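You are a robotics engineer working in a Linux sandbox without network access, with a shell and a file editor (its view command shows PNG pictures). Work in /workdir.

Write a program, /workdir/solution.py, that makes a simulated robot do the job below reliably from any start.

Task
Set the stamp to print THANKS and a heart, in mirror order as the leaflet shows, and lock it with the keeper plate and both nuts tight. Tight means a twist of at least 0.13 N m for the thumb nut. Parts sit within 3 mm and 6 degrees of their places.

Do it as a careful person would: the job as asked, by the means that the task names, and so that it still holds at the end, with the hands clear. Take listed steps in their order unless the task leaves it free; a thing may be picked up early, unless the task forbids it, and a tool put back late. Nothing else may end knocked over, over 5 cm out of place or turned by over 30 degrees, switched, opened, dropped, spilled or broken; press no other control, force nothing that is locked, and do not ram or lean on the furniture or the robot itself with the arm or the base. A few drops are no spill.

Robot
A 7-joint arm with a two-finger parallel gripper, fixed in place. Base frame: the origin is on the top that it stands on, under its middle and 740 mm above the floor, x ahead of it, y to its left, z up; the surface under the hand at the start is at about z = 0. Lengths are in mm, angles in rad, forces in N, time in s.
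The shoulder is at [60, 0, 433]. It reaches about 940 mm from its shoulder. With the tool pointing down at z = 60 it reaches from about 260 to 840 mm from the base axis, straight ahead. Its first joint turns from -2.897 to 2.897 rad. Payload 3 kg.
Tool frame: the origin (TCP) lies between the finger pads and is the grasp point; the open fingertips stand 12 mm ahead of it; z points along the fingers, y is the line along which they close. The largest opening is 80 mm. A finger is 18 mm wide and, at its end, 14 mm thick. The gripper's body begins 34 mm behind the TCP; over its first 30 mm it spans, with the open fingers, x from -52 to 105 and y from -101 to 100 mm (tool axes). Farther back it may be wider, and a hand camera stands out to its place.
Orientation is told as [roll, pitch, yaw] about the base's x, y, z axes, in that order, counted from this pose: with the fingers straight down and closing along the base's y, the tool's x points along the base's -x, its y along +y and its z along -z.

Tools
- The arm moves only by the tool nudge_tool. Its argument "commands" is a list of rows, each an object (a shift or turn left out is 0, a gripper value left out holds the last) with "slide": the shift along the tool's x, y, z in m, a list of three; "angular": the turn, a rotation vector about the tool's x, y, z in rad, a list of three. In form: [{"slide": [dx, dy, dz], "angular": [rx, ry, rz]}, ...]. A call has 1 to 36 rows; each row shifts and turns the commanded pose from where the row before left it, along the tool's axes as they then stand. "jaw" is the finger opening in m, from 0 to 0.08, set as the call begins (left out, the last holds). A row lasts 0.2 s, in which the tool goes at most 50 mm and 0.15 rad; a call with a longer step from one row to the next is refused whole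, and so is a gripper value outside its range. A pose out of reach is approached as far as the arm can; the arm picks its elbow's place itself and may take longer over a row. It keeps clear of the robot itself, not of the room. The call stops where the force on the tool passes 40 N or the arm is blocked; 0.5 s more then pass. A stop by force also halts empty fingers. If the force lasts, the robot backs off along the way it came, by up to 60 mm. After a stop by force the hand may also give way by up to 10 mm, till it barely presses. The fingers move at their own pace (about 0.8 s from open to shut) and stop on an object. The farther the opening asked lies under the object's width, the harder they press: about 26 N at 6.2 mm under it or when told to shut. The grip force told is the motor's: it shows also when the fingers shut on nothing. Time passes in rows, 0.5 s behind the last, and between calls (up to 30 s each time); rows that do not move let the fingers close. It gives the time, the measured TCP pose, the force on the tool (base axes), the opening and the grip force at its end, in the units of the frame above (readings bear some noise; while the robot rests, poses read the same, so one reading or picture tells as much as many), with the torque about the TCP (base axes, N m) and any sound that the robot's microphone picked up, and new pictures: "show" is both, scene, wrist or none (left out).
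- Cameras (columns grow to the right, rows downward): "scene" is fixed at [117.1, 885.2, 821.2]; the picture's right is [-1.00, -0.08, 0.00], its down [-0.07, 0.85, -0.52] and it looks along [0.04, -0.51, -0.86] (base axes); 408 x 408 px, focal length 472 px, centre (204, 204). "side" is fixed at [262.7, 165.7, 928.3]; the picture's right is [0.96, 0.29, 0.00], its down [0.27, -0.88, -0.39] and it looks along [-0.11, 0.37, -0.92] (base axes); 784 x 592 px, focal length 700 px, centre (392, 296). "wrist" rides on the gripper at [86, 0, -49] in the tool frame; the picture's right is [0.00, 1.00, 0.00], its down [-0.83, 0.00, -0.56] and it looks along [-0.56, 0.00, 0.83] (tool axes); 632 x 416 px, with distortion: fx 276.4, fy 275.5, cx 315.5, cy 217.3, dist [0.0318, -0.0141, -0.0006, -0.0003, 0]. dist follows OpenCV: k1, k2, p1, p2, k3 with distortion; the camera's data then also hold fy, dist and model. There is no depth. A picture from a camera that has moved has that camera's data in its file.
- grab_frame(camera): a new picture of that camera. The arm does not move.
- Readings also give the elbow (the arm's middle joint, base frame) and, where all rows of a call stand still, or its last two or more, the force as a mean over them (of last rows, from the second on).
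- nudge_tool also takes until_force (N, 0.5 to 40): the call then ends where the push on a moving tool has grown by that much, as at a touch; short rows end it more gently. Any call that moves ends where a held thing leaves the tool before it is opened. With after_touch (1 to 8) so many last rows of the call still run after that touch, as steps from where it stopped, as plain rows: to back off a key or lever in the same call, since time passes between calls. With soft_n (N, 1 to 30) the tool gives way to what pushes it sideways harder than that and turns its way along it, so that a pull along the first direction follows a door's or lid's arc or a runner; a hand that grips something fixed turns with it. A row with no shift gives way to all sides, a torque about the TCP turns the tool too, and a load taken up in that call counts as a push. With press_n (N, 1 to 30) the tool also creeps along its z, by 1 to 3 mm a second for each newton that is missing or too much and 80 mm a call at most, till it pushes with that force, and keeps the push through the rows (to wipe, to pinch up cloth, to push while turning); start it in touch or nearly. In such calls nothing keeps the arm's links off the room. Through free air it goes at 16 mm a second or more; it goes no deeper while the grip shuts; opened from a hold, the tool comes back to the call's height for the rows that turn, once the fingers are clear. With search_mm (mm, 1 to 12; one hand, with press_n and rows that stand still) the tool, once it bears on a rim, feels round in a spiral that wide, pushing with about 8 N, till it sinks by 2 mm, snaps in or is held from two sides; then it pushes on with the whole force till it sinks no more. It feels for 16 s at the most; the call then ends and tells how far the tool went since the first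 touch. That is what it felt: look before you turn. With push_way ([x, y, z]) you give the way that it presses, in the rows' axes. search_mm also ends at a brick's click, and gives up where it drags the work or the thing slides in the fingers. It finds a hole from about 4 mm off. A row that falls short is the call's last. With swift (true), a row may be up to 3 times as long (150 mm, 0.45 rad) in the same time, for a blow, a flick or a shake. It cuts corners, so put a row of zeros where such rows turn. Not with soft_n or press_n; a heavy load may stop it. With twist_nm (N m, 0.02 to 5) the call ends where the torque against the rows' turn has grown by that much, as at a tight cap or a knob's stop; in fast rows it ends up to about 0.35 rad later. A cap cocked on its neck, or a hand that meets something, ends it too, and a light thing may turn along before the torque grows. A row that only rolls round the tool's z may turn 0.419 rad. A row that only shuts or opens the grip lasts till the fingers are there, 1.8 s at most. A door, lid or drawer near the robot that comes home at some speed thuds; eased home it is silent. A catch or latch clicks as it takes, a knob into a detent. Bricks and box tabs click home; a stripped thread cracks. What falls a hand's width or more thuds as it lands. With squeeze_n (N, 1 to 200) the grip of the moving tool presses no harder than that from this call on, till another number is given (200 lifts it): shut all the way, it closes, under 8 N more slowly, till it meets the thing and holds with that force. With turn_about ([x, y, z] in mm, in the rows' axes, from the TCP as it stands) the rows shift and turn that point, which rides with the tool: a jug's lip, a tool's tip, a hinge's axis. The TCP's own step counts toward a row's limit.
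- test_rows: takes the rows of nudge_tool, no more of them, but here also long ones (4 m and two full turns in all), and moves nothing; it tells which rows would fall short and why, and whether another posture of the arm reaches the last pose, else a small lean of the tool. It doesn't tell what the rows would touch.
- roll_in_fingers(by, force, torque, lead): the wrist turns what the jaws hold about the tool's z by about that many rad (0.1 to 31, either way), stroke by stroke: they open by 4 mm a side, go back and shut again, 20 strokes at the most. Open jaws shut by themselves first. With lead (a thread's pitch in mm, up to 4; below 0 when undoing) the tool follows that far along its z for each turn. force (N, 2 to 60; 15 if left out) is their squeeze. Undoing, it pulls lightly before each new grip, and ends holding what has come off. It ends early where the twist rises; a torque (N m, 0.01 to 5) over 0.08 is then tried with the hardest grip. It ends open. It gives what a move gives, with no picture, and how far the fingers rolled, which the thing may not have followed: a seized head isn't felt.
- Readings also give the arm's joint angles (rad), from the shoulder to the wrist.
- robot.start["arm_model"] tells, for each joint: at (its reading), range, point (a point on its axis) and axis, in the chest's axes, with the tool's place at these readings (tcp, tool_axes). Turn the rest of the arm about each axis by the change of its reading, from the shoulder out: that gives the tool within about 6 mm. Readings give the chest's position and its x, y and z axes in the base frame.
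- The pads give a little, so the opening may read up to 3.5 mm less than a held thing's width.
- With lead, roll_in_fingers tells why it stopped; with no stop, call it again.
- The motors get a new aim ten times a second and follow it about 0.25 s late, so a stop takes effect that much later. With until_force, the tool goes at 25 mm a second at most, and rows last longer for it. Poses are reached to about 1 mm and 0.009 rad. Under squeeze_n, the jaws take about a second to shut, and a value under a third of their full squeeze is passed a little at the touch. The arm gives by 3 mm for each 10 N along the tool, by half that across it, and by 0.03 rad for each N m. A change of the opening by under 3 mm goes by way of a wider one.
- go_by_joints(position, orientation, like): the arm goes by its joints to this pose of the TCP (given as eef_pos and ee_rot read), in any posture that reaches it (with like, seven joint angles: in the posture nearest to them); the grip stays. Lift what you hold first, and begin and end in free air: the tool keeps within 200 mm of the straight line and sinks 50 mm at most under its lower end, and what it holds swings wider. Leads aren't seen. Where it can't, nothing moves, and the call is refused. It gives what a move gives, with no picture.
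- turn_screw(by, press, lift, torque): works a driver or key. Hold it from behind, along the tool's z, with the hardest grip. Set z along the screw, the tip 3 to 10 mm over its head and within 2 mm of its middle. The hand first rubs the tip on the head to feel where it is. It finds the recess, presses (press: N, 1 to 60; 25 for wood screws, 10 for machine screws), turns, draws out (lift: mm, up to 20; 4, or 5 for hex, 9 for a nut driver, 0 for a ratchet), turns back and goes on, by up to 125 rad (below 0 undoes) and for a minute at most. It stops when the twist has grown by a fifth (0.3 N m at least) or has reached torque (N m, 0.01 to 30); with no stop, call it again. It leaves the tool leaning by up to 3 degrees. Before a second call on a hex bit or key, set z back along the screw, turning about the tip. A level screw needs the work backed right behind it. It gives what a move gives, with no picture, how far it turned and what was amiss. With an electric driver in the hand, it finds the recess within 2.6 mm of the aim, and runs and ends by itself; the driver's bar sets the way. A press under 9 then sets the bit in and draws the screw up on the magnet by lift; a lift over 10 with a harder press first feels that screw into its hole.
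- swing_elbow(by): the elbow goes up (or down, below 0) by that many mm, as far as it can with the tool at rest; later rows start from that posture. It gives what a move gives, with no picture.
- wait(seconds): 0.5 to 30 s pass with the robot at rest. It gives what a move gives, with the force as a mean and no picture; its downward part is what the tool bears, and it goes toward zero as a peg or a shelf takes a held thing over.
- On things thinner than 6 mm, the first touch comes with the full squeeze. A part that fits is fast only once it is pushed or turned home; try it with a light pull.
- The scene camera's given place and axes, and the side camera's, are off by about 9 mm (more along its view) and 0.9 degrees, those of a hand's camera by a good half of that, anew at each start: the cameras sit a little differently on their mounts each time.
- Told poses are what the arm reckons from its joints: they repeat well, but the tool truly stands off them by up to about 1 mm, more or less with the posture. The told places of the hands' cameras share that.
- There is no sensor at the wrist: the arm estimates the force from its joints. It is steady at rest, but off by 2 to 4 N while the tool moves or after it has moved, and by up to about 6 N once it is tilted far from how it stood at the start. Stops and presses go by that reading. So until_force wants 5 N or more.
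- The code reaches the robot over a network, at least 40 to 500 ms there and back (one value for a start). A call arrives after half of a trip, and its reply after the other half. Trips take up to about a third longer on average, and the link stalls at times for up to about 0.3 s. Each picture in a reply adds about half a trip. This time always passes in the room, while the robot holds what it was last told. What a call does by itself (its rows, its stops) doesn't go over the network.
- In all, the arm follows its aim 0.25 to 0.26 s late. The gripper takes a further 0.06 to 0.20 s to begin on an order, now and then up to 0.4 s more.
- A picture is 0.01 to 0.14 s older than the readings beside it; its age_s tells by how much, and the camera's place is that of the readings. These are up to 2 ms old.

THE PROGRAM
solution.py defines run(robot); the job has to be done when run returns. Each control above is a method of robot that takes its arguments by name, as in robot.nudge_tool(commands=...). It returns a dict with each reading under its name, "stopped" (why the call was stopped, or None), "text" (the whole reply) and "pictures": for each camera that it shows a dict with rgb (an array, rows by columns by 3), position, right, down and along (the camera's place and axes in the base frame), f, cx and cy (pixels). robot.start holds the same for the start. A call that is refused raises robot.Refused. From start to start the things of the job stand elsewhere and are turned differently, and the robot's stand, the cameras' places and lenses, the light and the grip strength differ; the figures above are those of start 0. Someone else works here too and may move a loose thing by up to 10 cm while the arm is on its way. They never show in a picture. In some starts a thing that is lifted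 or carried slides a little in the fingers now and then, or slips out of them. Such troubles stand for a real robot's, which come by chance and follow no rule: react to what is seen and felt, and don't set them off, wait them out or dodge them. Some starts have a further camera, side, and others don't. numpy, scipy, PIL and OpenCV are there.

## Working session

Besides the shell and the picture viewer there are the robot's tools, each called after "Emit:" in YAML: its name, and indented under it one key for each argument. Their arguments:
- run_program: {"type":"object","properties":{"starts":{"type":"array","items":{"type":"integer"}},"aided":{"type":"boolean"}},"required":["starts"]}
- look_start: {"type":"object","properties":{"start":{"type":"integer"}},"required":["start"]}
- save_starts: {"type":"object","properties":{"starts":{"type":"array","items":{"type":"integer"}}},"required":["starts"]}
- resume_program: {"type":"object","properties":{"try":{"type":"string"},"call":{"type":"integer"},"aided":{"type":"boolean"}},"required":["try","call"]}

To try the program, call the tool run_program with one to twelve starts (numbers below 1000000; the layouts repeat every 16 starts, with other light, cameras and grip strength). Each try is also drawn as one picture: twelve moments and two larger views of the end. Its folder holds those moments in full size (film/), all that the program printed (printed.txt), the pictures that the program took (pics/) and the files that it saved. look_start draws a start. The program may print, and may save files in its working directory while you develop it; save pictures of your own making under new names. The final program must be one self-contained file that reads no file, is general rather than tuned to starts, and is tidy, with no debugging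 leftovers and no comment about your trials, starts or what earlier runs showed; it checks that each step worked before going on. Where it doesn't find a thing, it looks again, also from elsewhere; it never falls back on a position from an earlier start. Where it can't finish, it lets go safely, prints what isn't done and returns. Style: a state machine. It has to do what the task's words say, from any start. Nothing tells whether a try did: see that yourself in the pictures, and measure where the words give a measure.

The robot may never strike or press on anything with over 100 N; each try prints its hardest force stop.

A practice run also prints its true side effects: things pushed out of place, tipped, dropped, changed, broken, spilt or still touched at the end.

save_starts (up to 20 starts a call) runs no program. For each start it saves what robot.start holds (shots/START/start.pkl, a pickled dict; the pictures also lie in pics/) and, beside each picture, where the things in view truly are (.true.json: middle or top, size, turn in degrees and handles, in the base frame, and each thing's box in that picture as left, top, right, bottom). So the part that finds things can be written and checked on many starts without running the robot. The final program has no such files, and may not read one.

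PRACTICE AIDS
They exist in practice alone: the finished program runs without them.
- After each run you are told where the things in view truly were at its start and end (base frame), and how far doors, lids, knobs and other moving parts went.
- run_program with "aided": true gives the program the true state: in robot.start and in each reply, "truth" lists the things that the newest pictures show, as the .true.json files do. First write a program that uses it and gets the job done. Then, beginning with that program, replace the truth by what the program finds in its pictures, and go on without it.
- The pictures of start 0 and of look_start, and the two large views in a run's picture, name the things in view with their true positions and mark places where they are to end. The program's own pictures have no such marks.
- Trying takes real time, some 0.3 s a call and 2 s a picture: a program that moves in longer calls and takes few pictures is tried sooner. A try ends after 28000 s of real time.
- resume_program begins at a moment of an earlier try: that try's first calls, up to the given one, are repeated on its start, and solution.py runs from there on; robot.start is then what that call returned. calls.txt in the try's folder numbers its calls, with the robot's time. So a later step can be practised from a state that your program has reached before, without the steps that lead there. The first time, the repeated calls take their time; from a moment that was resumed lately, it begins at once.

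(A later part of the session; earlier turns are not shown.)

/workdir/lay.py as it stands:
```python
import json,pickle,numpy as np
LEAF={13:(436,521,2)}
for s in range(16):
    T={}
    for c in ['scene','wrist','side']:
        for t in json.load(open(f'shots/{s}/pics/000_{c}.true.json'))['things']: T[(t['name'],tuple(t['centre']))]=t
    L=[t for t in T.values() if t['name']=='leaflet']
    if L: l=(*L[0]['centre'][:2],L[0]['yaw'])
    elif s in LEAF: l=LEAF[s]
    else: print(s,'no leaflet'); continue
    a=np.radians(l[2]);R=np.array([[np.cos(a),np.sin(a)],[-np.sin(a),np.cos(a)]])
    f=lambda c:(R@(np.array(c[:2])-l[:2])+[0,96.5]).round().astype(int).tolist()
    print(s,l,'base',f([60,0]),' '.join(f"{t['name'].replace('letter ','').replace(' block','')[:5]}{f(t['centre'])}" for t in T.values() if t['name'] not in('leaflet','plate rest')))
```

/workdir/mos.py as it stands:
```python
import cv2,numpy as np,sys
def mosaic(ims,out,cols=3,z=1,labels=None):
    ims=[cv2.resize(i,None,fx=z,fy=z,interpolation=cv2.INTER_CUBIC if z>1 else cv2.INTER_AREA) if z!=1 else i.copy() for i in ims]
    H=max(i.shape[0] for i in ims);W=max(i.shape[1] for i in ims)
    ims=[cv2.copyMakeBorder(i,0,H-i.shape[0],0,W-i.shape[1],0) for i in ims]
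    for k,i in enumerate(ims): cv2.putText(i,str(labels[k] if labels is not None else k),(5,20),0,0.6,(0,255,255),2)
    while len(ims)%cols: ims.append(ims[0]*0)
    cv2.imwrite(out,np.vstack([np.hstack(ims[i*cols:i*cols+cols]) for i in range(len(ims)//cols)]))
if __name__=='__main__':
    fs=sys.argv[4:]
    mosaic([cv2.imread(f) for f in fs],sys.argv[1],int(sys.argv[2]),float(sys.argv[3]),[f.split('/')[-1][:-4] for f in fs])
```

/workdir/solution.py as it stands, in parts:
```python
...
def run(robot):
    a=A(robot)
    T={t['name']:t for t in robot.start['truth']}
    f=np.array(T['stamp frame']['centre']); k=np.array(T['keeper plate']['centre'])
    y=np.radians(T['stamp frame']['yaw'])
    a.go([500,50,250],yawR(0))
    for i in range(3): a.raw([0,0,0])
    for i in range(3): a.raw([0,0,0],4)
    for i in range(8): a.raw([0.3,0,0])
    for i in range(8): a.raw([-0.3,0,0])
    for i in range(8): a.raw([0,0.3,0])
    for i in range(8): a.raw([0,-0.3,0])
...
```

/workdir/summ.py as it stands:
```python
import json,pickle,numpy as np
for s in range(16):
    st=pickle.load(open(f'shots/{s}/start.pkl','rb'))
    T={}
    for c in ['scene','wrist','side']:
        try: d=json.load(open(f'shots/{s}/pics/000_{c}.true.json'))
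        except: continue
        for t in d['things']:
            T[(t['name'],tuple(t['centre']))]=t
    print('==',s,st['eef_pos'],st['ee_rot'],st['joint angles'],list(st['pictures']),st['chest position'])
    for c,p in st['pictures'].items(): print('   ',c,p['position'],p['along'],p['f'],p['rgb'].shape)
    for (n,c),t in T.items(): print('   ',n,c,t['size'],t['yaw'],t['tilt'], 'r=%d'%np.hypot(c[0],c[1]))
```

View /workdir/pics/a.png

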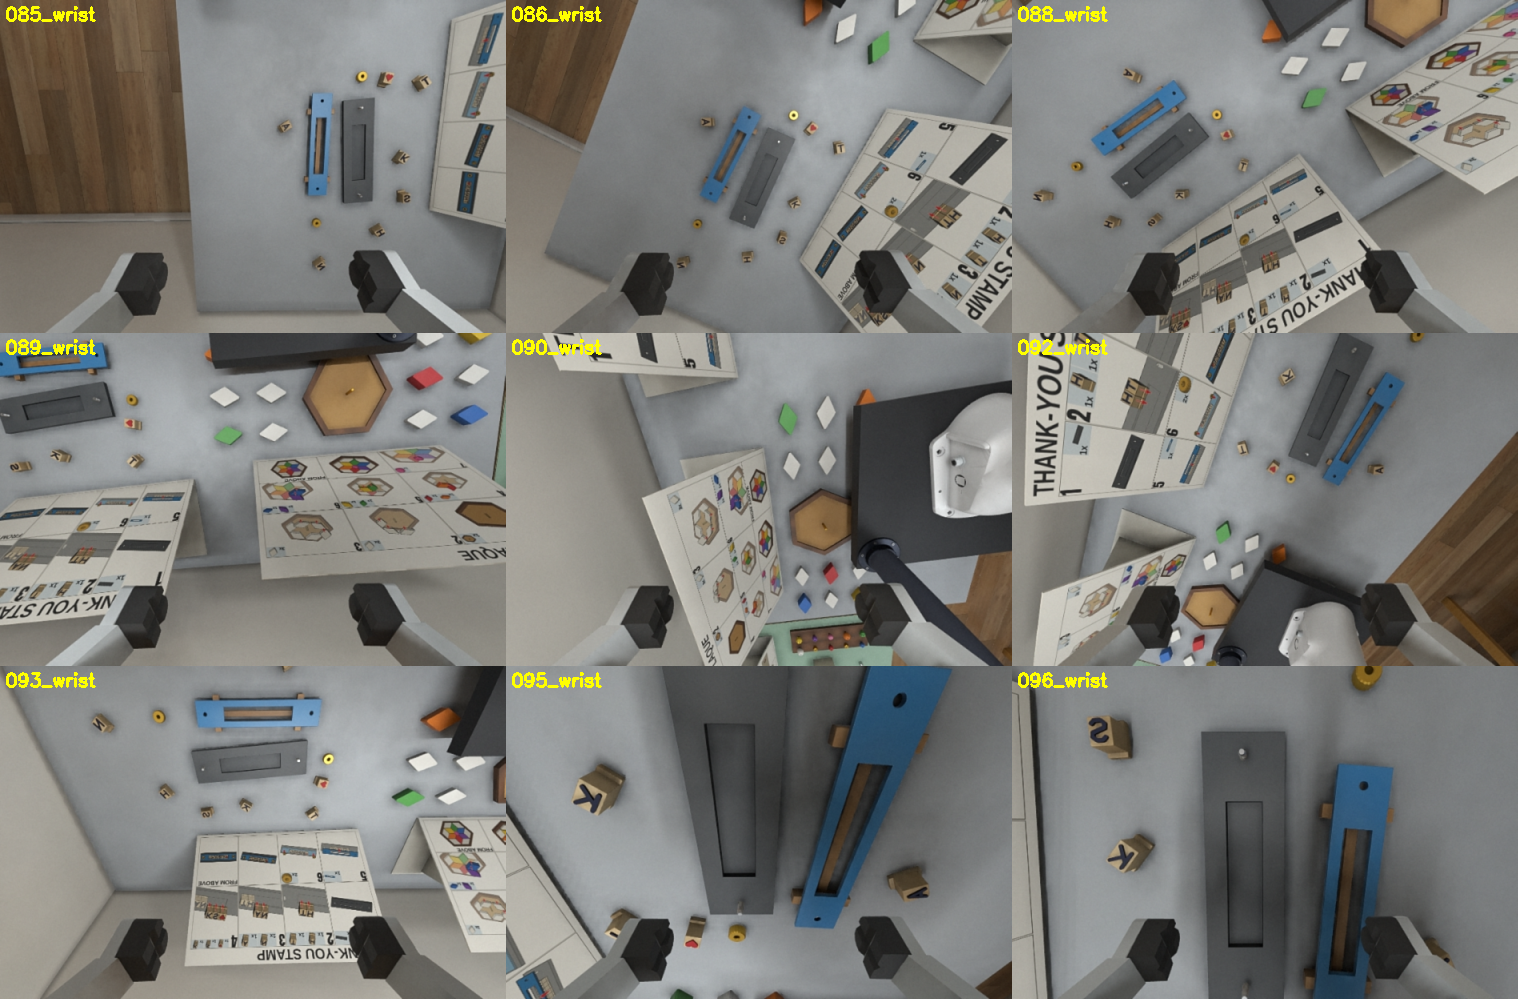

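```bash
mkdir -p /workdir/dev; cd /workdir; mv mos.py summ.py lay.py dev/; cat > dev/meas.py <<'E'
import numpy as np, cv2, pickle, sys
from scipy.spatial.transform import Rotation as Rot
from scipy.optimize import least_squares
from scipy.ndimage import map_coordinates
R0=np.diag([-1.,1.,-1.])
def Rof(rpy): return Rot.from_euler('xyz',rpy).as_matrix()@R0
def rz(a): c,s=np.cos(a),np.sin(a); return np.array([[c,-s,0],[s,c,0],[0,0,1]])
class V:
    def __init__(s,st):
        p=st['pictures']['wrist']; s.p=p; s.rgb=p['rgb']
        s.im=cv2.GaussianBlur(p['rgb'].astype(np.float32),(0,0),0.6)
        s.t=np.array(p['position']); R=np.array([p['right'],p['down'],p['along']]).T
        u,_,vt=np.linalg.svd(R); s.R=u@vt
        s.tp=np.array(st['eef_pos']); s.tR=Rof(st['ee_rot']); s.w=st['grip_width']
    def pose(s,c,j=None):
        R=s.R@Rot.from_rotvec(c[3:6]/100).as_matrix(); t=s.t+s.R@c[:3]
        if j is not None: t=t+j[:3]; R=Rot.from_rotvec(j[3:]/100).as_matrix()@R
        return R,t
    def proj(s,P,c,j=None):
        R,t=s.pose(c,j); q=(P-t)@R; z=np.maximum(q[:,2],1e-3); x=q[:,0]/z; y=q[:,1]/z
        k1,k2,p1,p2,_=s.p['dist']; 
        if len(c)>6: k1=k1+c[9]/100
        r2=np.minimum(x*x+y*y,3); f=1+k1*r2+k2*r2*r2
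        xd=x*f+2*p1*x*y+p2*(r2+2*x*x); yd=y*f+p1*(r2+2*y*y)+2*p2*x*y
        df,dx,dy=(c[6:9] if len(c)>6 else (0,0,0))
        return np.c_[(s.p['f']+df)*xd+s.p['cx']+dx,(s.p['fy']+df)*yd+s.p['cy']+dy]
def seg(a,b,n,n1,n2=None,m=0.08):
    a=np.array(a,float);b=np.array(b,float); t=np.linspace(m,1-m,n)[:,None]
    d=(b-a)/np.linalg.norm(b-a)
    return np.c_[a+(b-a)*t,np.tile(d,(n,1)),np.tile(n1,(n,1)),np.tile(n1 if n2 is None else n2,(n,1))]
def rect(hx,hy,z,nx,ny,mode,cx=0,cy=0):
    out=[]
    for s in (1,-1):
        for (a,b,n,nn) in [((cx-hx,cy+s*hy,z),(cx+hx,cy+s*hy,z),nx,(0,s,0)),((cx+s*hx,cy-hy,z),(cx+s*hx,cy+hy,z),ny,(s,0,0))]:
            nn=np.array(nn)
            out.append(seg(a,b,n,{'top':(0,0,1),'out':nn,'in':-nn}[mode]))
    return np.vstack(out)
def circ(cx,cy,z,r,n):
    a=np.arange(n)*2*np.pi/n
    return np.c_[cx+r*np.cos(a),cy+r*np.sin(a),np.full(n,z),-np.sin(a),np.cos(a),0*a,np.tile([0,0,1,0,0,1],(n,1))]
def fingermask(uv):
    u,v=uv.T
    return (v>305)&(np.abs(u-322)>105)&(np.abs(u-322)<190+(v-305)*1.2)
def search(v,uv,nrm,r,minc=2.5):
    o=np.arange(-r-1,r+1.01,0.5); tg=np.c_[-nrm[:,1],nrm[:,0]]
    prof=0
    for k in (-1,0,1):
        q=uv[:,None]+o[None,:,None]*nrm[:,None]+k*tg[:,None]
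        prof=prof+cv2.remap(v.im,q[...,0].astype(np.float32),q[...,1].astype(np.float32),cv2.INTER_CUBIC)/3
    g=np.linalg.norm(prof[:,2:]-prof[:,:-2],axis=2); oo=o[1:-1]
    pk=(g[:,1:-1]>=g[:,2:])&(g[:,1:-1]>=g[:,:-2])
    sc=np.where(pk,g[:,1:-1]**0.5*np.exp(-0.5*(oo[1:-1]/r)**2),0); i=sc.argmax(1)+1; n=np.arange(len(uv))
    a,b,c=g[n,i-1],g[n,i],g[n,i+1]
    d=oo[i]+0.25*(a-c)/np.minimum(a-2*b+c,-1e-6)
    return d,(sc.max(1)>0)&(b>minc),b
E
cat > dev/fit1.py <<'E'
import sys; sys.path.insert(0,'dev')
from meas import *
from mos import mosaic
LOG=pickle.load(open(sys.argv[1],'rb'))
views=[V(s) for s in LOG[1:] if s['eef_pos'][2]<130][:20]
T={t['name']:t for t in LOG[0]['truth']}
P=dict(fz=10,fx=120,fy=34,px=64,py=15.5,pz=5,pcx=0,pcy=0,sx1=96,sx2=-96,sy=0,sz=28,sr=2.2,kx=116,ky=22,kz=17,wx=64,wy=11.5,hx1=96,hx2=-96,hr=3.5,kt=5)
names=list(P)
def models(P):
    F=np.vstack([rect(P['fx'],P['fy'],P['fz'],24,8,'top'),rect(P['px'],P['py'],P['fz'],16,6,'top',P['pcx'],P['pcy']),rect(P['px'],P['py'],P['pz'],12,4,'in',P['pcx'],P['pcy']),rect(P['fx'],P['fy'],0,12,4,'out'),circ(P['sx1'],P['sy'],P['sz'],P['sr'],10),circ(P['sx2'],P['sy'],P['sz'],P['sr'],10)])
    K=np.vstack([rect(P['kx'],P['ky'],P['kz'],24,8,'top'),rect(P['wx'],P['wy'],P['kz'],16,6,'top'),rect(P['kx'],P['ky'],P['kz']-P['kt'],12,4,'out'),circ(P['hx1'],0,P['kz'],P['hr'],12),circ(P['hx2'],0,P['kz'],P['hr'],12)])
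    return [F,K]
o0=[[*T[n]['centre'][:2],np.radians(T[n]['yaw'])*100] for n in('stamp frame','keeper plate')]
nv=len(views); NC=10
x=np.r_[np.zeros(NC),np.ravel(o0),list(P.values()),np.zeros(nv*6)]; x0=x.copy()
x[:3]=[-2.,0,0]
def unpack(x): return x[:NC],x[NC:NC+6].reshape(2,3),dict(zip(names,x[NC+6:NC+6+len(names)])),x[NC+6+len(names):].reshape(nv,6)
def world(x):
    c,o,P,J=unpack(x); W=[]
    for m,oo in zip(models(P),o):
        R=rz(oo[2]/100); W.append(np.c_[m[:,:3]@R.T+[oo[0],oo[1],0],m[:,3:6]@R.T,m[:,6:9]@R.T])
    return np.vstack(W)
sig=np.r_[[5]*3,[1]*3,[2,2,2,1],[5]*6,[3]*len(names),np.tile([.5,.5,.5,.1,.1,.1],nv)]
sig[NC+6+names.index('fx')]=.01; sig[NC+6+names.index('kz')]=.3
for it,r in enumerate([14,10,7,5,4,3,2,1.5,1.5]):
    c,o,Pp,J=unpack(x); W=world(x); obs=[]
    for v,j in zip(views,J):
        uv=v.proj(W[:,:3],c,j); t=v.proj(W[:,:3]+W[:,3:6]*.1,c,j)-uv; t/=np.linalg.norm(t,axis=1)[:,None]+1e-9; n=np.c_[-t[:,1],t[:,0]]
        R,C=v.pose(c,j); e=C-W[:,:3]; e/=np.linalg.norm(e,axis=1)[:,None]
        ok=((e*W[:,6:9]).sum(1)>0.2)&(uv[:,0]>5)&(uv[:,0]<626)&(uv[:,1]>5)&(uv[:,1]<410)&~fingermask(uv)&((-e@R[:,2])>.4)
        idx=np.where(ok)[0]; d,g,b=search(v,uv[idx],n[idx],r); idx=idx[g]
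        obs.append((idx,uv[idx]+n[idx]*d[g,None],n[idx]))
    s=sig.copy()
    if it<3: s[NC+6:]*=0.05; s[6:NC]*=.01
    def res(x):
        c,o,Pp,J=unpack(x); W=world(x)
        return np.concatenate([((v.proj(W[i,:3],c,j)-q)*n).sum(1) for v,j,(i,q,n) in zip(views,J,obs)])
    for k in range(3):
        r0=res(x); Jm=np.array([(res(x+np.eye(len(x))[i]*1e-3)-r0)/1e-3 for i in range(len(x))]).T if k==0 else Jm
        sc=max(r/6,0.3); w=1/(1+(r0/sc)**2)/ (sc**2*10)
        x=x-np.linalg.solve(Jm.T@(Jm*w[:,None])+np.diag(1/s**2),Jm.T@(w*r0)+(x-x0)/s**2)
    print(r,len(r0),np.median(np.abs(r0)).round(3),x[:NC].round(2))
c,o,Pp,J=unpack(x); print(o.round(2),{k:round(float(v),2) for k,v in Pp.items()}); print(J.round(2))
ims=[]
W=world(x)
for v,j,(i,q,n) in list(zip(views,J,obs))[:6]:
    im=cv2.resize(v.rgb[...,::-1],None,fx=1.5,fy=1.5)
    for u in v.proj(W[i,:3],c,j): cv2.circle(im,tuple(((u+.5)*1.5-.5).round().astype(int).tolist()),1,(0,0,255),-1)
    ims.append(im)
mosaic(ims,'pics/a.png',2)
pickle.dump(c,open('dev/cal13.pkl','wb'))
for v in views[:4]: print((v.tR.T@(v.t-v.tp)).round(2),(v.tR.T@v.R).round(4).ravel())
E
time python3 dev/fit1.py runs/004_start13/log.pkl
```

```text
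14 4538 1.738 [-2.29 -0.75  3.84 -0.09  0.11  0.46  0.   -0.    0.   -0.  ]
10 4562 1.248 [-2.07 -0.83  4.62 -0.14 -0.03  0.67  0.   -0.   -0.   -0.  ]
7 4526 1.061 [-1.98 -0.74  4.78 -0.12 -0.06  0.88  0.   -0.   -0.   -0.  ]
5 4454 0.284 [-2.09 -0.32  3.61  0.02 -0.11  1.01  0.15 -0.4  -0.2  -0.1 ]
4 4525 0.199 [-2.17 -0.52  3.25  0.06 -0.1   1.02  0.33 -0.55 -0.7  -0.04]
3 4515 0.182 [-2.15 -0.57  3.23  0.07 -0.1   1.02  0.38 -0.5  -0.81 -0.03]
2 4476 0.152 [-2.14 -0.55  3.23  0.06 -0.09  1.01  0.3  -0.44 -0.73 -0.01]
1.5 4426 0.144 [-2.13 -0.51  3.2   0.06 -0.09  1.01  0.25 -0.42 -0.68  0.  ]
1.5 4428 0.143 [-2.13 -0.49  3.2   0.06 -0.09  1.01  0.22 -0.4  -0.67  0.  ]
[[5.0503e+02 2.4539e+02 7.9900e+00]
 [4.8877e+02 1.5396e+02 1.1000e-01]] {'fz': 14.07, 'fx': 120.0, 'fy': 33.96, 'px': 64.36, 'py': 15.56, 'pz': 8.3, 'pcx': 0.09, 'pcy': -0.08, 'sx1': 96.81, 'sx2': -96.57, 'sy': 0.21, 'sz': 28.68, 'sr': 1.68, 'kx': 116.07, 'ky': 21.87, 'kz': 17.3, 'wx': 64.77, 'wy': 11.82, 'hx1': 100.21, 'hx2': -100.22, 'hr': 3.59, 'kt': 4.76}
[[-0.14 -0.2  -0.28 -0.02 -0.05 -0.08]
 [ 0.02  0.06 -0.15  0.01 -0.    0.01]
 [-0.09  0.23 -0.31 -0.   -0.1  -0.05]
 [-0.12 -0.08  0.06  0.02 -0.02 -0.  ]
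 [ 0.3   0.31 -0.09  0.03 -0.02  0.  ]
 [ 0.06 -0.14 -0.04  0.01 -0.05  0.04]
 [ 0.02  0.04  0.19  0.01 -0.01  0.01]
 [ 0.23  0.06  0.18  0.   -0.03 -0.02]
 [-0.32  0.07 -0.03  0.01 -0.04  0.01]
 [-0.06  0.28  0.21 -0.   -0.02 -0.01]
 [ 0.02  0.01 -0.05  0.02 -0.01 -0.02]
 [ 0.06  0.07 -0.08 -0.   -0.06 -0.04]
 [ 0.12 -0.16 -0.04 -0.01 -0.03 -0.  ]
 [ 0.03  0.2   0.05 -0.   -0.07 -0.03]
 [ 0.34 -0.16  0.21  0.   -0.03 -0.03]
 [-0.11 -0.25  0.07 -0.   -0.06  0.03]
 [-0.06 -0.02  0.03  0.01 -0.03  0.06]
 [-0.11 -0.1   0.01 -0.02 -0.09  0.08]
 [-0.1  -0.09 -0.11 -0.   -0.01  0.01]
 [-0.06 -0.13 -0.31  0.01 -0.05  0.05]]
[ 85.01  -0.69 -50.14] [ 2.000e-03 -8.263e-01 -5.633e-01  1.000e+00  1.900e-03  7.000e-04
  5.000e-04 -5.633e-01  8.263e-01]
[ 85.56  -0.66 -50.4 ] [ 1.200e-03 -8.255e-01 -5.643e-01  1.000e+00  6.000e-04  1.200e-03
 -7.000e-04 -5.643e-01  8.255e-01]
[ 8.512e+01 -5.000e-02 -5.023e+01] [ 5.000e-04 -8.256e-01 -5.642e-01  1.000e+00 -0.000e+00  1.000e-03
 -9.000e-04 -5.642e-01  8.256e-01]
[ 85.55   0.62 -49.73] [ 0.0011 -0.8268 -0.5624  1.     -0.      0.002  -0.0017 -0.5624  0.8268]
real	0m4.609s
user	0m5.420s
sys	0m0.302s
```

View /workdir/pics/a.png

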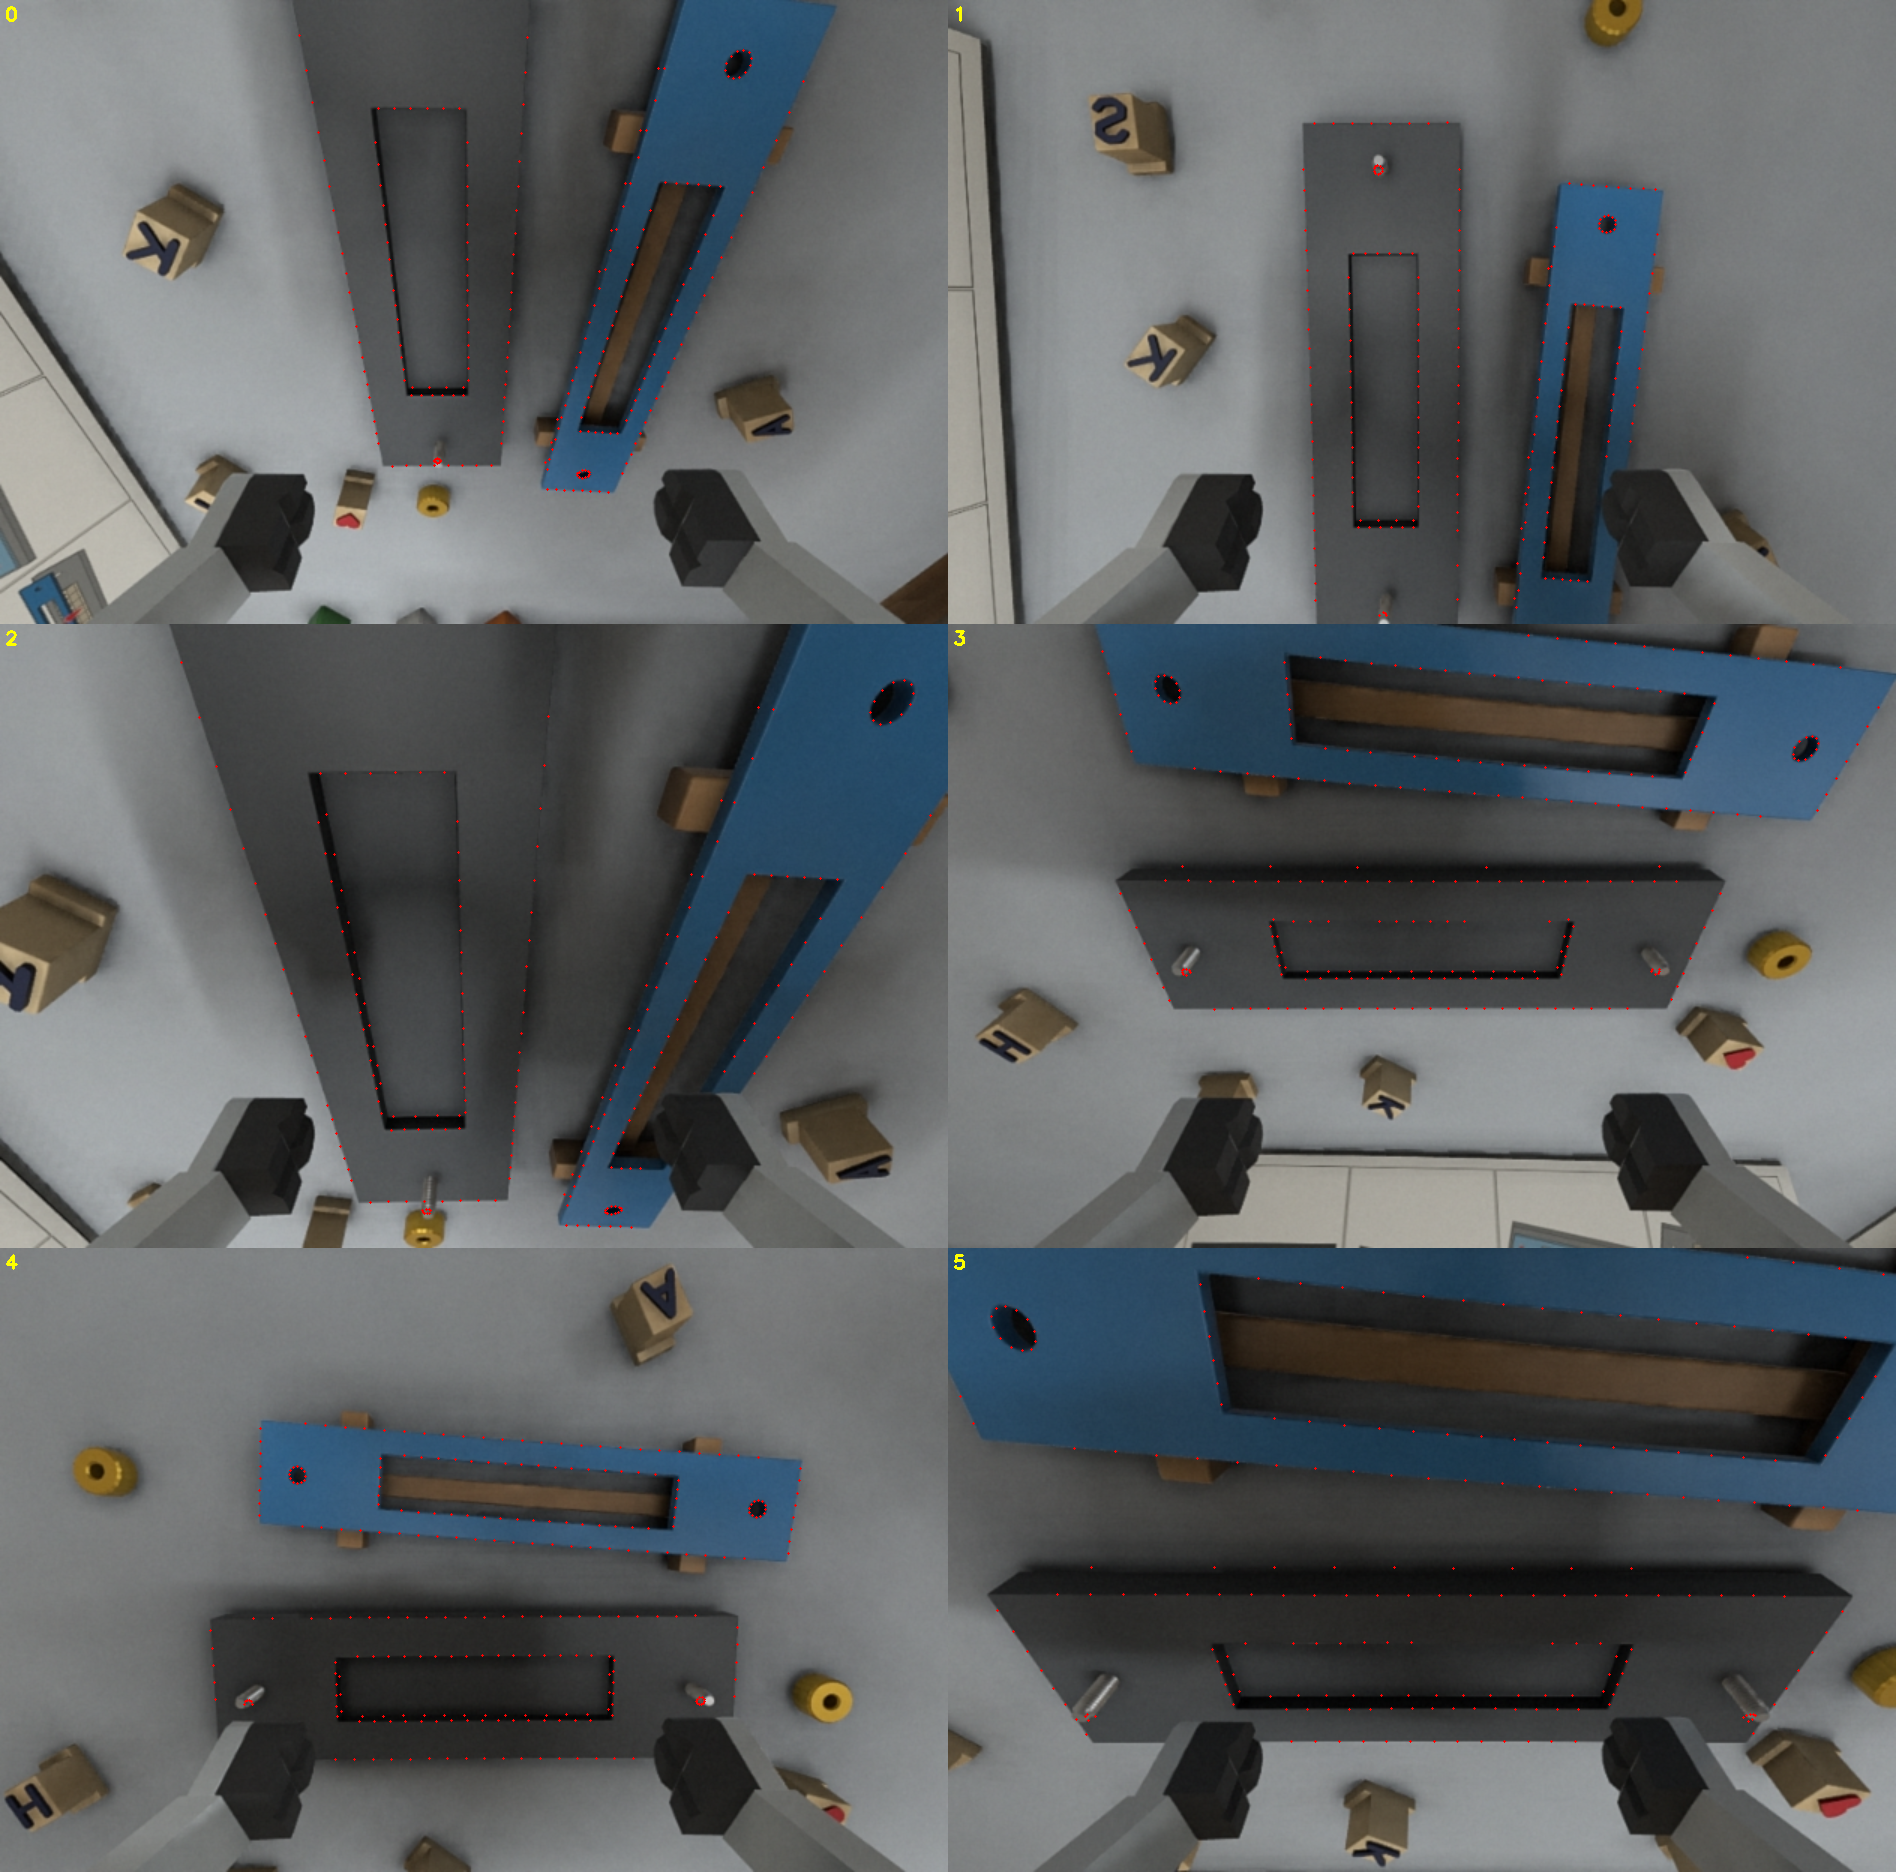

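```bash
cd /workdir; cat > dev/t1.py <<'E'
import sys; sys.path.insert(0,'dev')
from meas import *
np.set_printoptions(suppress=True,linewidth=200)
LOG=pickle.load(open('runs/004_start13/log.pkl','rb'))
views=[V(s) for s in LOG]
Rm=Rot.from_matrix([v.tR.T@v.R for v in views]).mean().as_matrix()
print(Rm.round(4))
D=np.array([Rm@v.R.T@(v.t-v.tp) for v in views]); m=D.mean(0); print(m, D.std(0))
for v,s,d in list(zip(views,LOG,D))[:32]:
    tR=v.R@Rm.T
    print(s['eef_pos'],s['ee_rot'],(d-m).round(2),(tR@(d-m)).round(2),(Rot.from_matrix(tR@v.tR.T).as_rotvec()*1000).round(1),v.p['age_s'])
E
python3 dev/t1.py; sed -i 's/sx1=96,sx2=-96/sx1=100,sx2=-100/; s/hx1=96,hx2=-96/hx1=100,hx2=-100/; s/fz=10/fz=14/; s/pz=5/pz=8/' dev/fit1.py; python3 dev/fit1.py runs/004_start13/log.pkl | sed -n 9,11p
```

```text
[[ 0.0009 -0.8272 -0.562 ]
 [ 1.      0.0004  0.001 ]
 [-0.0006 -0.562   0.8272]]
[ 86.1287524    0.35718652 -49.91104122] [0.63098484 0.68899559 0.29357699]
[551.4, -95.8, 263.7] [0.0, 0.0, 0.0] [ 0.46 -0.26  0.16] [-0.46 -0.26 -0.16] [-0.9  1.7 -0.7] 0.041
[510.2, 0.2, 450.0] [0.003, 0.4, 0.004] [ 1.25 -0.17  0.42] [-1.32 -0.17  0.1 ] [-0.3  1.4 -1.3] 0.029
[455.1, 215.5, 449.2] [-0.005, 0.398, 0.494] [0.85 0.35 0.21] [-0.93 -0.1   0.13] [-0.3  1.3 -0.4] 0.031
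[302.6, 378.2, 450.5] [0.005, 0.405, 1.002] [0.44 0.55 0.29] [-0.74 -0.13 -0.09] [-0.3  1.8  0.7] 0.043
[92.4, 448.9, 450.4] [-0.004, 0.394, 1.501] [0.14 0.92 0.08] [-0.93 -0.1  -0.02] [-1.1  0.8  0.6] 0.038
[87.9, 398.6, 449.6] [0.003, 0.197, 3.002] [-0.86 -0.36 -0.41] [-0.86  0.49  0.24] [0.6 1.8 0.7] 0.022
[373.7, 322.3, 450.0] [-0.002, 0.199, -2.686] [-0.84 -0.97 -0.68] [-1.28  0.45  0.5 ] [-0.5  2.1  0.3] 0.05
[499.7, 199.7, 451.6] [-0.004, 0.002, 1.569] [-0.2   0.47  0.12] [-0.47  0.2  -0.12] [-0.5  2.7  0.5] 0.027
[506.1, 224.9, 119.9] [0.0, -0.004, -3.051] [-1.19 -1.01 -0.36] [-1.28  0.89  0.37] [0.9 1.7 1.1] 0.038
[506.2, 225.2, 119.7] [-0.002, 0.501, -3.056] [-0.72 -0.98 -0.73] [-1.06  0.89  0.3 ] [-0.5  2.8  0.3] 0.05
[506.0, 224.2, 60.8] [0.005, 0.002, -3.058] [-1.14 -0.42 -0.55] [-1.17  0.33  0.55] [-0.5  2.6 -0.3] 0.029
[506.0, 224.7, 119.2] [0.0, -0.005, 1.662] [-0.6   0.34  0.13] [-0.39  0.57 -0.13] [0.5 1.2 0.3] 0.036
[505.7, 224.7, 119.7] [0.0, 0.499, 1.654] [ 0.11  0.78 -0.19] [-0.78 -0.07  0.22] [-0.7  0.3  0.3] 0.032
[506.0, 225.3, 60.3] [0.0, 0.005, 1.665] [-0.51  0.62 -0.1 ] [-0.66  0.45  0.1 ] [ 0.4  0.9 -0. ] 0.034
[506.1, 224.8, 120.4] [0.001, -0.002, 0.088] [ 0.58 -0.05  0.23] [-0.57 -0.1  -0.23] [-0.6  2.2 -1.7] 0.041
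[506.3, 225.3, 120.3] [0.002, 0.496, 0.087] [1.17 0.02 0.84] [-1.43 -0.1  -0.18] [-1.6  1.7  1.4] 0.05
[505.0, 225.1, 59.7] [0.0, 0.009, 0.086] [ 0.8  -0.22 -0.08] [-0.78 -0.29  0.09] [-0.1  1.5 -1. ] 0.028
[506.1, 225.5, 119.6] [0.0, 0.0, -1.484] [-0.05 -1.19  0.1 ] [-1.18 -0.15 -0.1 ] [-0.4  3.2  0.8] 0.039
[506.0, 224.6, 120.1] [0.004, 0.497, -1.477] [ 0.22 -1.15  0.09] [-1.17  0.13  0.03] [0.3 3.7 0.8] 0.038
[506.4, 225.6, 59.4] [0.002, 0.002, -1.489] [ 0.03 -1.57 -0.14] [-1.56 -0.1   0.14] [-0.6  3.6 -0.6] 0.05
[490.6, 154.0, 90.8] [-0.002, 0.4, -1.483] [ 0.6  -1.41  0.06] [-1.46  0.46  0.18] [-1.7  1.9 -1.7] 0.039
[489.3, 154.0, 59.5] [0.0, 0.002, -1.478] [ 0.01 -1.33  0.07] [-1.32 -0.12 -0.06] [-0.4  2.1 -0.3] 0.034
[490.0, 154.0, 89.4] [-0.001, 0.398, 0.082] [ 1.03 -0.16  0.54] [-1.14 -0.25 -0.1 ] [-2.3  1.6  0.2] 0.045
[489.8, 153.4, 60.7] [-0.002, 0.005, 0.089] [ 0.68 -0.22 -0.02] [-0.66 -0.28  0.02] [-1.4  2.6  0.1] 0.03
[490.3, 153.9, 90.0] [0.002, 0.4, 1.658] [-0.    0.41 -0.08] [-0.41 -0.01  0.07] [1.4 0.4 0.4] 0.028
[490.3, 154.5, 59.8] [-0.003, -0.003, 1.66] [-0.5   0.7   0.16] [-0.74  0.43 -0.16] [ 1.   0.  -0.5] 0.033
[489.4, 154.2, 90.4] [0.007, 0.403, -3.054] [-0.51 -0.74 -0.49] [-0.72  0.69  0.25] [1.3 2.4 0.1] 0.044
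[490.2, 153.6, 60.0] [-0.002, -0.006, -3.051] [-1.21 -0.91 -0.32] [-1.28  0.8   0.33] [-0.5  1.4  0.1] 0.05
[444.5, 54.7, 55.8] [0.004, -0.004, 1.576] [-0.3   0.69  0.33] [-0.69  0.29 -0.33] [-0.7  0.4 -0.2] 0.048
[443.2, 110.2, 59.8] [0.002, 0.503, 1.567] [0.09 0.6  0.04] [-0.6  -0.1   0.01] [1.2 1.2 1. ] 0.05
[443.7, 75.0, 54.4] [0.003, -0.003, 0.295] [0.93 0.01 0.3 ] [-0.89 -0.26 -0.3 ] [0.4 1.9 0.4] 0.05
[790.7, 148.4, 54.9] [0.002, 0.0, 1.571] [-0.3   0.6  -0.14] [-0.6   0.3   0.14] [-0.6  0.6 -1.1] 0.048
1.5 4448 0.137 [-2.14 -0.45  3.13  0.06 -0.08  1.    0.19 -0.41 -0.66 -0.  ]
[[5.0503e+02 2.4538e+02 7.9900e+00]
 [4.8877e+02 1.5396e+02 1.2000e-01]] {'fz': 14.18, 'fx': 120.0, 'fy': 33.97, 'px': 64.36, 'py': 15.56, 'pz': 8.4, 'pcx': 0.08, 'pcy': -0.08, 'sx1': 100.27, 'sx2': -100.07, 'sy': -0.03, 'sz': 28.91, 'sr': 1.97, 'kx': 116.07, 'ky': 21.87, 'kz': 17.4, 'wx': 64.77, 'wy': 11.82, 'hx1': 100.22, 'hx2': -100.23, 'hr': 3.59, 'kt': 4.75}
```

```bash
cd /workdir; python3 - <<'E'
s=open('dev/meas.py').read()
s=s.replace("s.w=st['grip_width']\n","s.w=st['grip_width']\n        s.R=s.tR@RC; s.t=s.tp+s.tR@TC\n")
s=s.replace("class V:","_a=np.arctan2(.562,.8272); RC=np.array([[0,-np.cos(_a),-np.sin(_a)],[1,0,0],[0,-np.sin(_a),np.cos(_a)]]); TC=np.array([86,0,-49.5])\nclass V:")
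open('dev/meas.py','w').write(s)
E
python3 dev/fit1.py runs/004_start13/log.pkl | sed -n 9,31p
cat > dev/t2.py <<'E'
import sys; sys.path.insert(0,'dev')
from meas import *
from mos import mosaic
ims=[]
for s in range(16):
    im=cv2.imread(f'shots/{s}/pics/000_wrist.png')
    ims.append(np.hstack([im[295:416,110:230],im[295:416,410:530]]))
mosaic(ims,'pics/a.png',4,2)
E
python3 dev/t2.py
```

```text
1.5 4444 0.135 [-2.04 -0.45  3.18  0.04 -0.11  1.02  0.02 -0.34 -0.72  0.01]
[[ 5.0634e+02  2.4519e+02  7.9400e+00]
 [ 4.8992e+02  1.5379e+02 -2.0000e-02]] {'fz': 13.79, 'fx': 120.0, 'fy': 33.97, 'px': 64.36, 'py': 15.56, 'pz': 8.02, 'pcx': -0.04, 'pcy': -0.09, 'sx1': 100.19, 'sx2': -100.13, 'sy': -0.04, 'sz': 28.54, 'sr': 1.96, 'kx': 115.98, 'ky': 21.86, 'kz': 17.05, 'wx': 64.71, 'wy': 11.82, 'hx1': 100.15, 'hx2': -100.14, 'hr': 3.59, 'kt': 4.75}
[[-0.16  0.11  0.    0.   -0.01 -0.02]
 [-0.11  0.13  0.12  0.    0.01  0.02]
 [-0.05 -0.1   0.17 -0.04 -0.02 -0.04]
 [ 0.01  0.12 -0.12  0.03 -0.02  0.  ]
 [ 0.12 -0.03  0.07  0.   -0.   -0.  ]
 [ 0.05 -0.05  0.03  0.01 -0.03  0.03]
 [-0.12  0.17 -0.06  0.02  0.   -0.03]
 [-0.13  0.08  0.02  0.01  0.02  0.03]
 [-0.12  0.04  0.09  0.02 -0.01 -0.01]
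 [ 0.03  0.04  0.05 -0.02  0.03  0.05]
 [ 0.13  0.03 -0.05  0.03  0.    0.03]
 [-0.11 -0.05  0.08 -0.01  0.03 -0.02]
 [ 0.18  0.03 -0.   -0.02 -0.05 -0.1 ]
 [ 0.14  0.04 -0.06 -0.01 -0.03 -0.02]
 [ 0.16 -0.23  0.02 -0.01 -0.01 -0.04]
 [ 0.12 -0.25 -0.05  0.01  0.01 -0.  ]
 [ 0.04 -0.13  0.02  0.01 -0.02  0.03]
 [-0.16  0.04 -0.2  -0.01 -0.05  0.04]
 [ 0.13 -0.03  0.07  0.01 -0.01 -0.02]
 [-0.14  0.03 -0.1  -0.01 -0.02  0.06]]
```

View /workdir/pics/a.png

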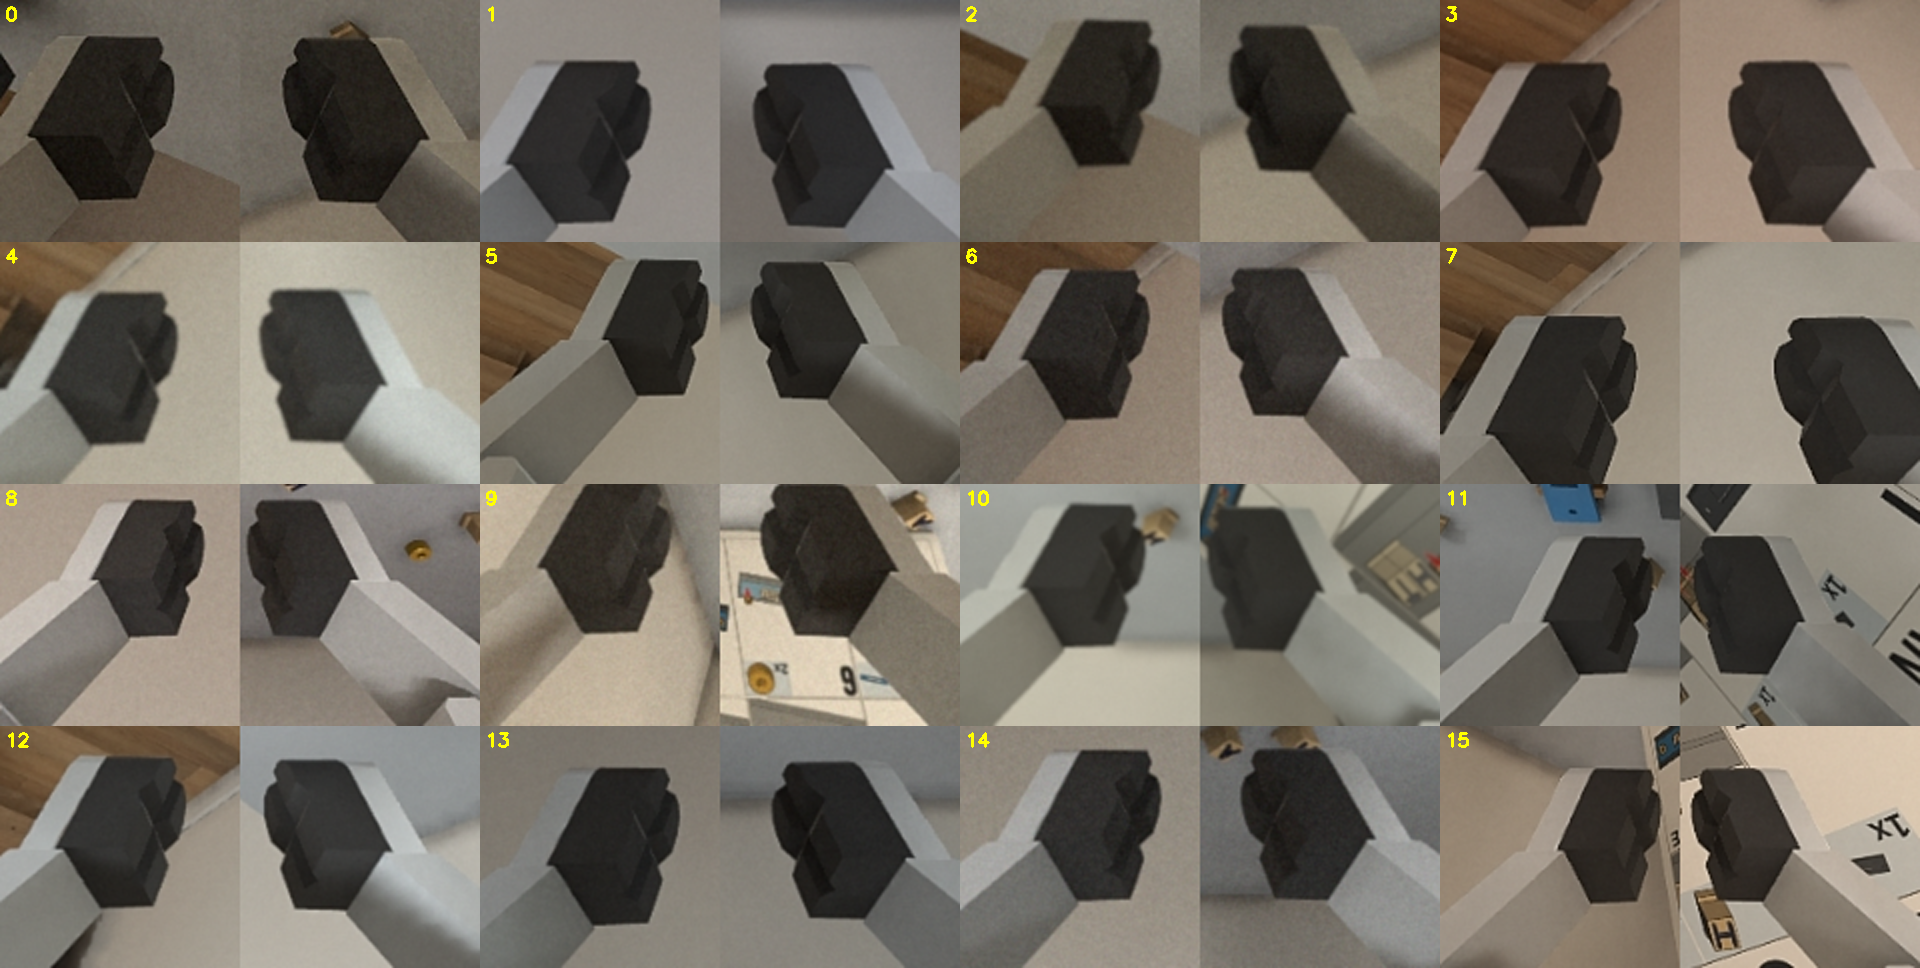

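```bash
cd /workdir; cat > dev/fit2.py <<'E'
import sys; sys.path.insert(0,'dev')
from meas import *
from mos import mosaic
np.set_printoptions(suppress=True,linewidth=200)
LOG=pickle.load(open('runs/004_start13/log.pkl','rb'))
c=pickle.load(open('dev/cal13.pkl','rb'))
views=[V(s) for s in LOG[1:] if s['eef_pos'][2]<130]
T={t['name']:t for t in LOG[0]['truth']}
BN=['letter %s block'%k for k in 'thanks']+['heart block']
P=dict(bx=9,by=11,bz=23.5,fx=9,fy=15,fz=6,lz=1,cx=8,cy=14,sx=9,sy=11); names=list(P)
def model(P):
    o=[rect(P['bx'],P['by'],P['bz'],6,6,'top')]
    for sx in(1,-1):
        for sy in(1,-1):
            o.append(seg((sx*P['sx'],sy*P['sy'],7),(sx*P['sx'],sy*P['sy'],22),6,(sx,0,0),(0,sy,0)))
            o.append(seg((sx*P['fx'],sy*P['fy'],2),(sx*P['fx'],sy*P['fy'],5.5),2,(sx,0,0),(0,sy,0),m=.2))
        o.append(seg((-8,sx*P['fy'],P['fz']),(8,sx*P['fy'],P['fz']),5,(0,sx,0)))
        o.append(seg((-8,sx*P['by'],P['fz']),(8,sx*P['by'],P['fz']),5,(0,sx,0)))
        o.append(seg((-7,sx*P['fy'],P['lz']),(7,sx*P['fy'],P['lz']),5,(0,sx,0)))
        o.append(seg((sx*P['fx'],-13,P['lz']),(sx*P['fx'],13,P['lz']),6,(sx,0,0)))
    return np.vstack(o)
x=np.r_[np.ravel([[*T[n]['centre'][:2],np.radians(T[n]['yaw'])*10] for n in BN]),list(P.values())];x0=x.copy()
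def world(x):
    m=model(dict(zip(names,x[21:])));W=[]
    for oo in x[:21].reshape(7,3):
        R=rz(oo[2]/10); W.append(np.c_[m[:,:3]@R.T+[oo[0],oo[1],0],m[:,3:6]@R.T,m[:,6:9]@R.T,m[:,9:]@R.T])
    return np.vstack(W)
for it,r in enumerate([3,2.5,2,1.5,1.5,1.5]):
    W=world(x);obs=[]
    for v in views:
        uv=v.proj(W[:,:3],c); t=v.proj(W[:,:3]+W[:,3:6]*.1,c)-uv; t/=np.linalg.norm(t,axis=1)[:,None]+1e-9; n=np.c_[-t[:,1],t[:,0]]
        R,C=v.pose(c); e=C-W[:,:3]; D=np.linalg.norm(e,axis=1); e/=D[:,None]
        ok=(np.maximum((e*W[:,6:9]).sum(1),(e*W[:,9:]).sum(1))>0.25)&(uv[:,0]>5)&(uv[:,0]<626)&(uv[:,1]>5)&(uv[:,1]<410)&~fingermask(uv)&((-e@R[:,2])>.4)&(D<170)
        idx=np.where(ok)[0]
        if len(idx)==0: obs.append((idx,uv[idx],n[idx]));continue
        d,g,b=search(v,uv[idx],n[idx],r); idx=idx[g]
        obs.append((idx,uv[idx]+n[idx]*d[g,None],n[idx]))
    def res(x):
        W=world(x); return np.r_[np.concatenate([((v.proj(W[i,:3],c)-q)*n).sum(1) for v,(i,q,n) in zip(views,obs)]),(x-x0)*.1]
    s=least_squares(res,x,loss='cauchy',f_scale=.4); x=s.x
    print(len(s.fun),np.median(abs(s.fun)).round(3),{k:round(float(v),2) for k,v in zip(names,x[21:])})
O=x[:21].reshape(7,3); print(np.c_[O[:,:2],np.degrees(O[:,2]/10)].round(2)); pickle.dump(O,open('dev/b13.pkl','wb'))
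# rectified tops
ims=[]
S=12
gx,gy=np.meshgrid((np.arange(24*S)+.5)/S-12,14-(np.arange(28*S)+.5)/S)
for z in (25,):
  for o in O:
    Pw=np.c_[gx.ravel(),gy.ravel(),np.full(gx.size,z)]@rz(o[2]/10).T+[o[0],o[1],0]
    acc=0;ws=0
    for v in views:
        R,C=v.pose(c); e=C-[o[0],o[1],z]; D=np.linalg.norm(e); u=v.proj(np.array([[o[0],o[1],z]]),c)
        if not(30<u[0,0]<600 and 30<u[0,1]<290) or D>230 or (-e@R[:,2])<.5*D: continue
        w=((e[2]/D)**3/D*100)**4
        uv=v.proj(Pw,c).astype(np.float32).reshape(*gx.shape,2)
        acc=acc+w*cv2.remap(v.rgb,uv[...,0],uv[...,1],cv2.INTER_CUBIC).astype(float); ws+=w
    im=np.clip(acc/ws*1.5,0,255).astype(np.uint8)[...,::-1].copy()
    np.save('dev/glyph%d.npy'%len(ims),acc/ws)
    for k in range(-10,11,2):
        cv2.line(im,(int((k+12)*S),0),(int((k+12)*S),im.shape[0]),(0,160,0) if k else (0,255,255),1)
    for k in range(-12,13,2):
        cv2.line(im,(0,int((14-k)*S)),(im.shape[1],int((14-k)*S)),(0,160,0) if k else (0,255,255),1)
    ims.append(im)
mosaic(ims,'pics/a.png',4,1.5)
E
python3 dev/fit2.py
```

```text
1459 0.362 {'bx': 8.73, 'by': 10.78, 'bz': 23.31, 'fx': 8.74, 'fy': 14.85, 'fz': 5.72, 'lz': 0.77, 'cx': 8.0, 'cy': 14.0, 'sx': 8.63, 'sy': 10.74}
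1463 0.353 {'bx': 8.72, 'by': 10.76, 'bz': 23.29, 'fx': 8.73, 'fy': 14.89, 'fz': 5.75, 'lz': 0.76, 'cx': 8.0, 'cy': 14.0, 'sx': 8.64, 'sy': 10.72}
1453 0.353 {'bx': 8.72, 'by': 10.76, 'bz': 23.31, 'fx': 8.72, 'fy': 14.89, 'fz': 5.78, 'lz': 0.75, 'cx': 8.0, 'cy': 14.0, 'sx': 8.63, 'sy': 10.72}
1433 0.343 {'bx': 8.72, 'by': 10.75, 'bz': 23.3, 'fx': 8.73, 'fy': 14.88, 'fz': 5.75, 'lz': 0.75, 'cx': 8.0, 'cy': 14.0, 'sx': 8.63, 'sy': 10.74}
1436 0.343 {'bx': 8.72, 'by': 10.75, 'bz': 23.3, 'fx': 8.73, 'fy': 14.88, 'fz': 5.76, 'lz': 0.74, 'cx': 8.0, 'cy': 14.0, 'sx': 8.63, 'sy': 10.73}
1435 0.342 {'bx': 8.72, 'by': 10.76, 'bz': 23.31, 'fx': 8.72, 'fy': 14.88, 'fz': 5.76, 'lz': 0.73, 'cx': 8.0, 'cy': 14.0, 'sx': 8.63, 'sy': 10.73}
[[ 355.08  367.79  129.8 ]
 [ 699.99  308.57 -146.39]
 [ 443.47   74.99   30.27]
 [ 790.43  169.6    39.59]
 [ 517.87  344.17 -123.43]
 [ 613.79  361.39   98.06]
 [ 346.42  289.04   77.77]]
```

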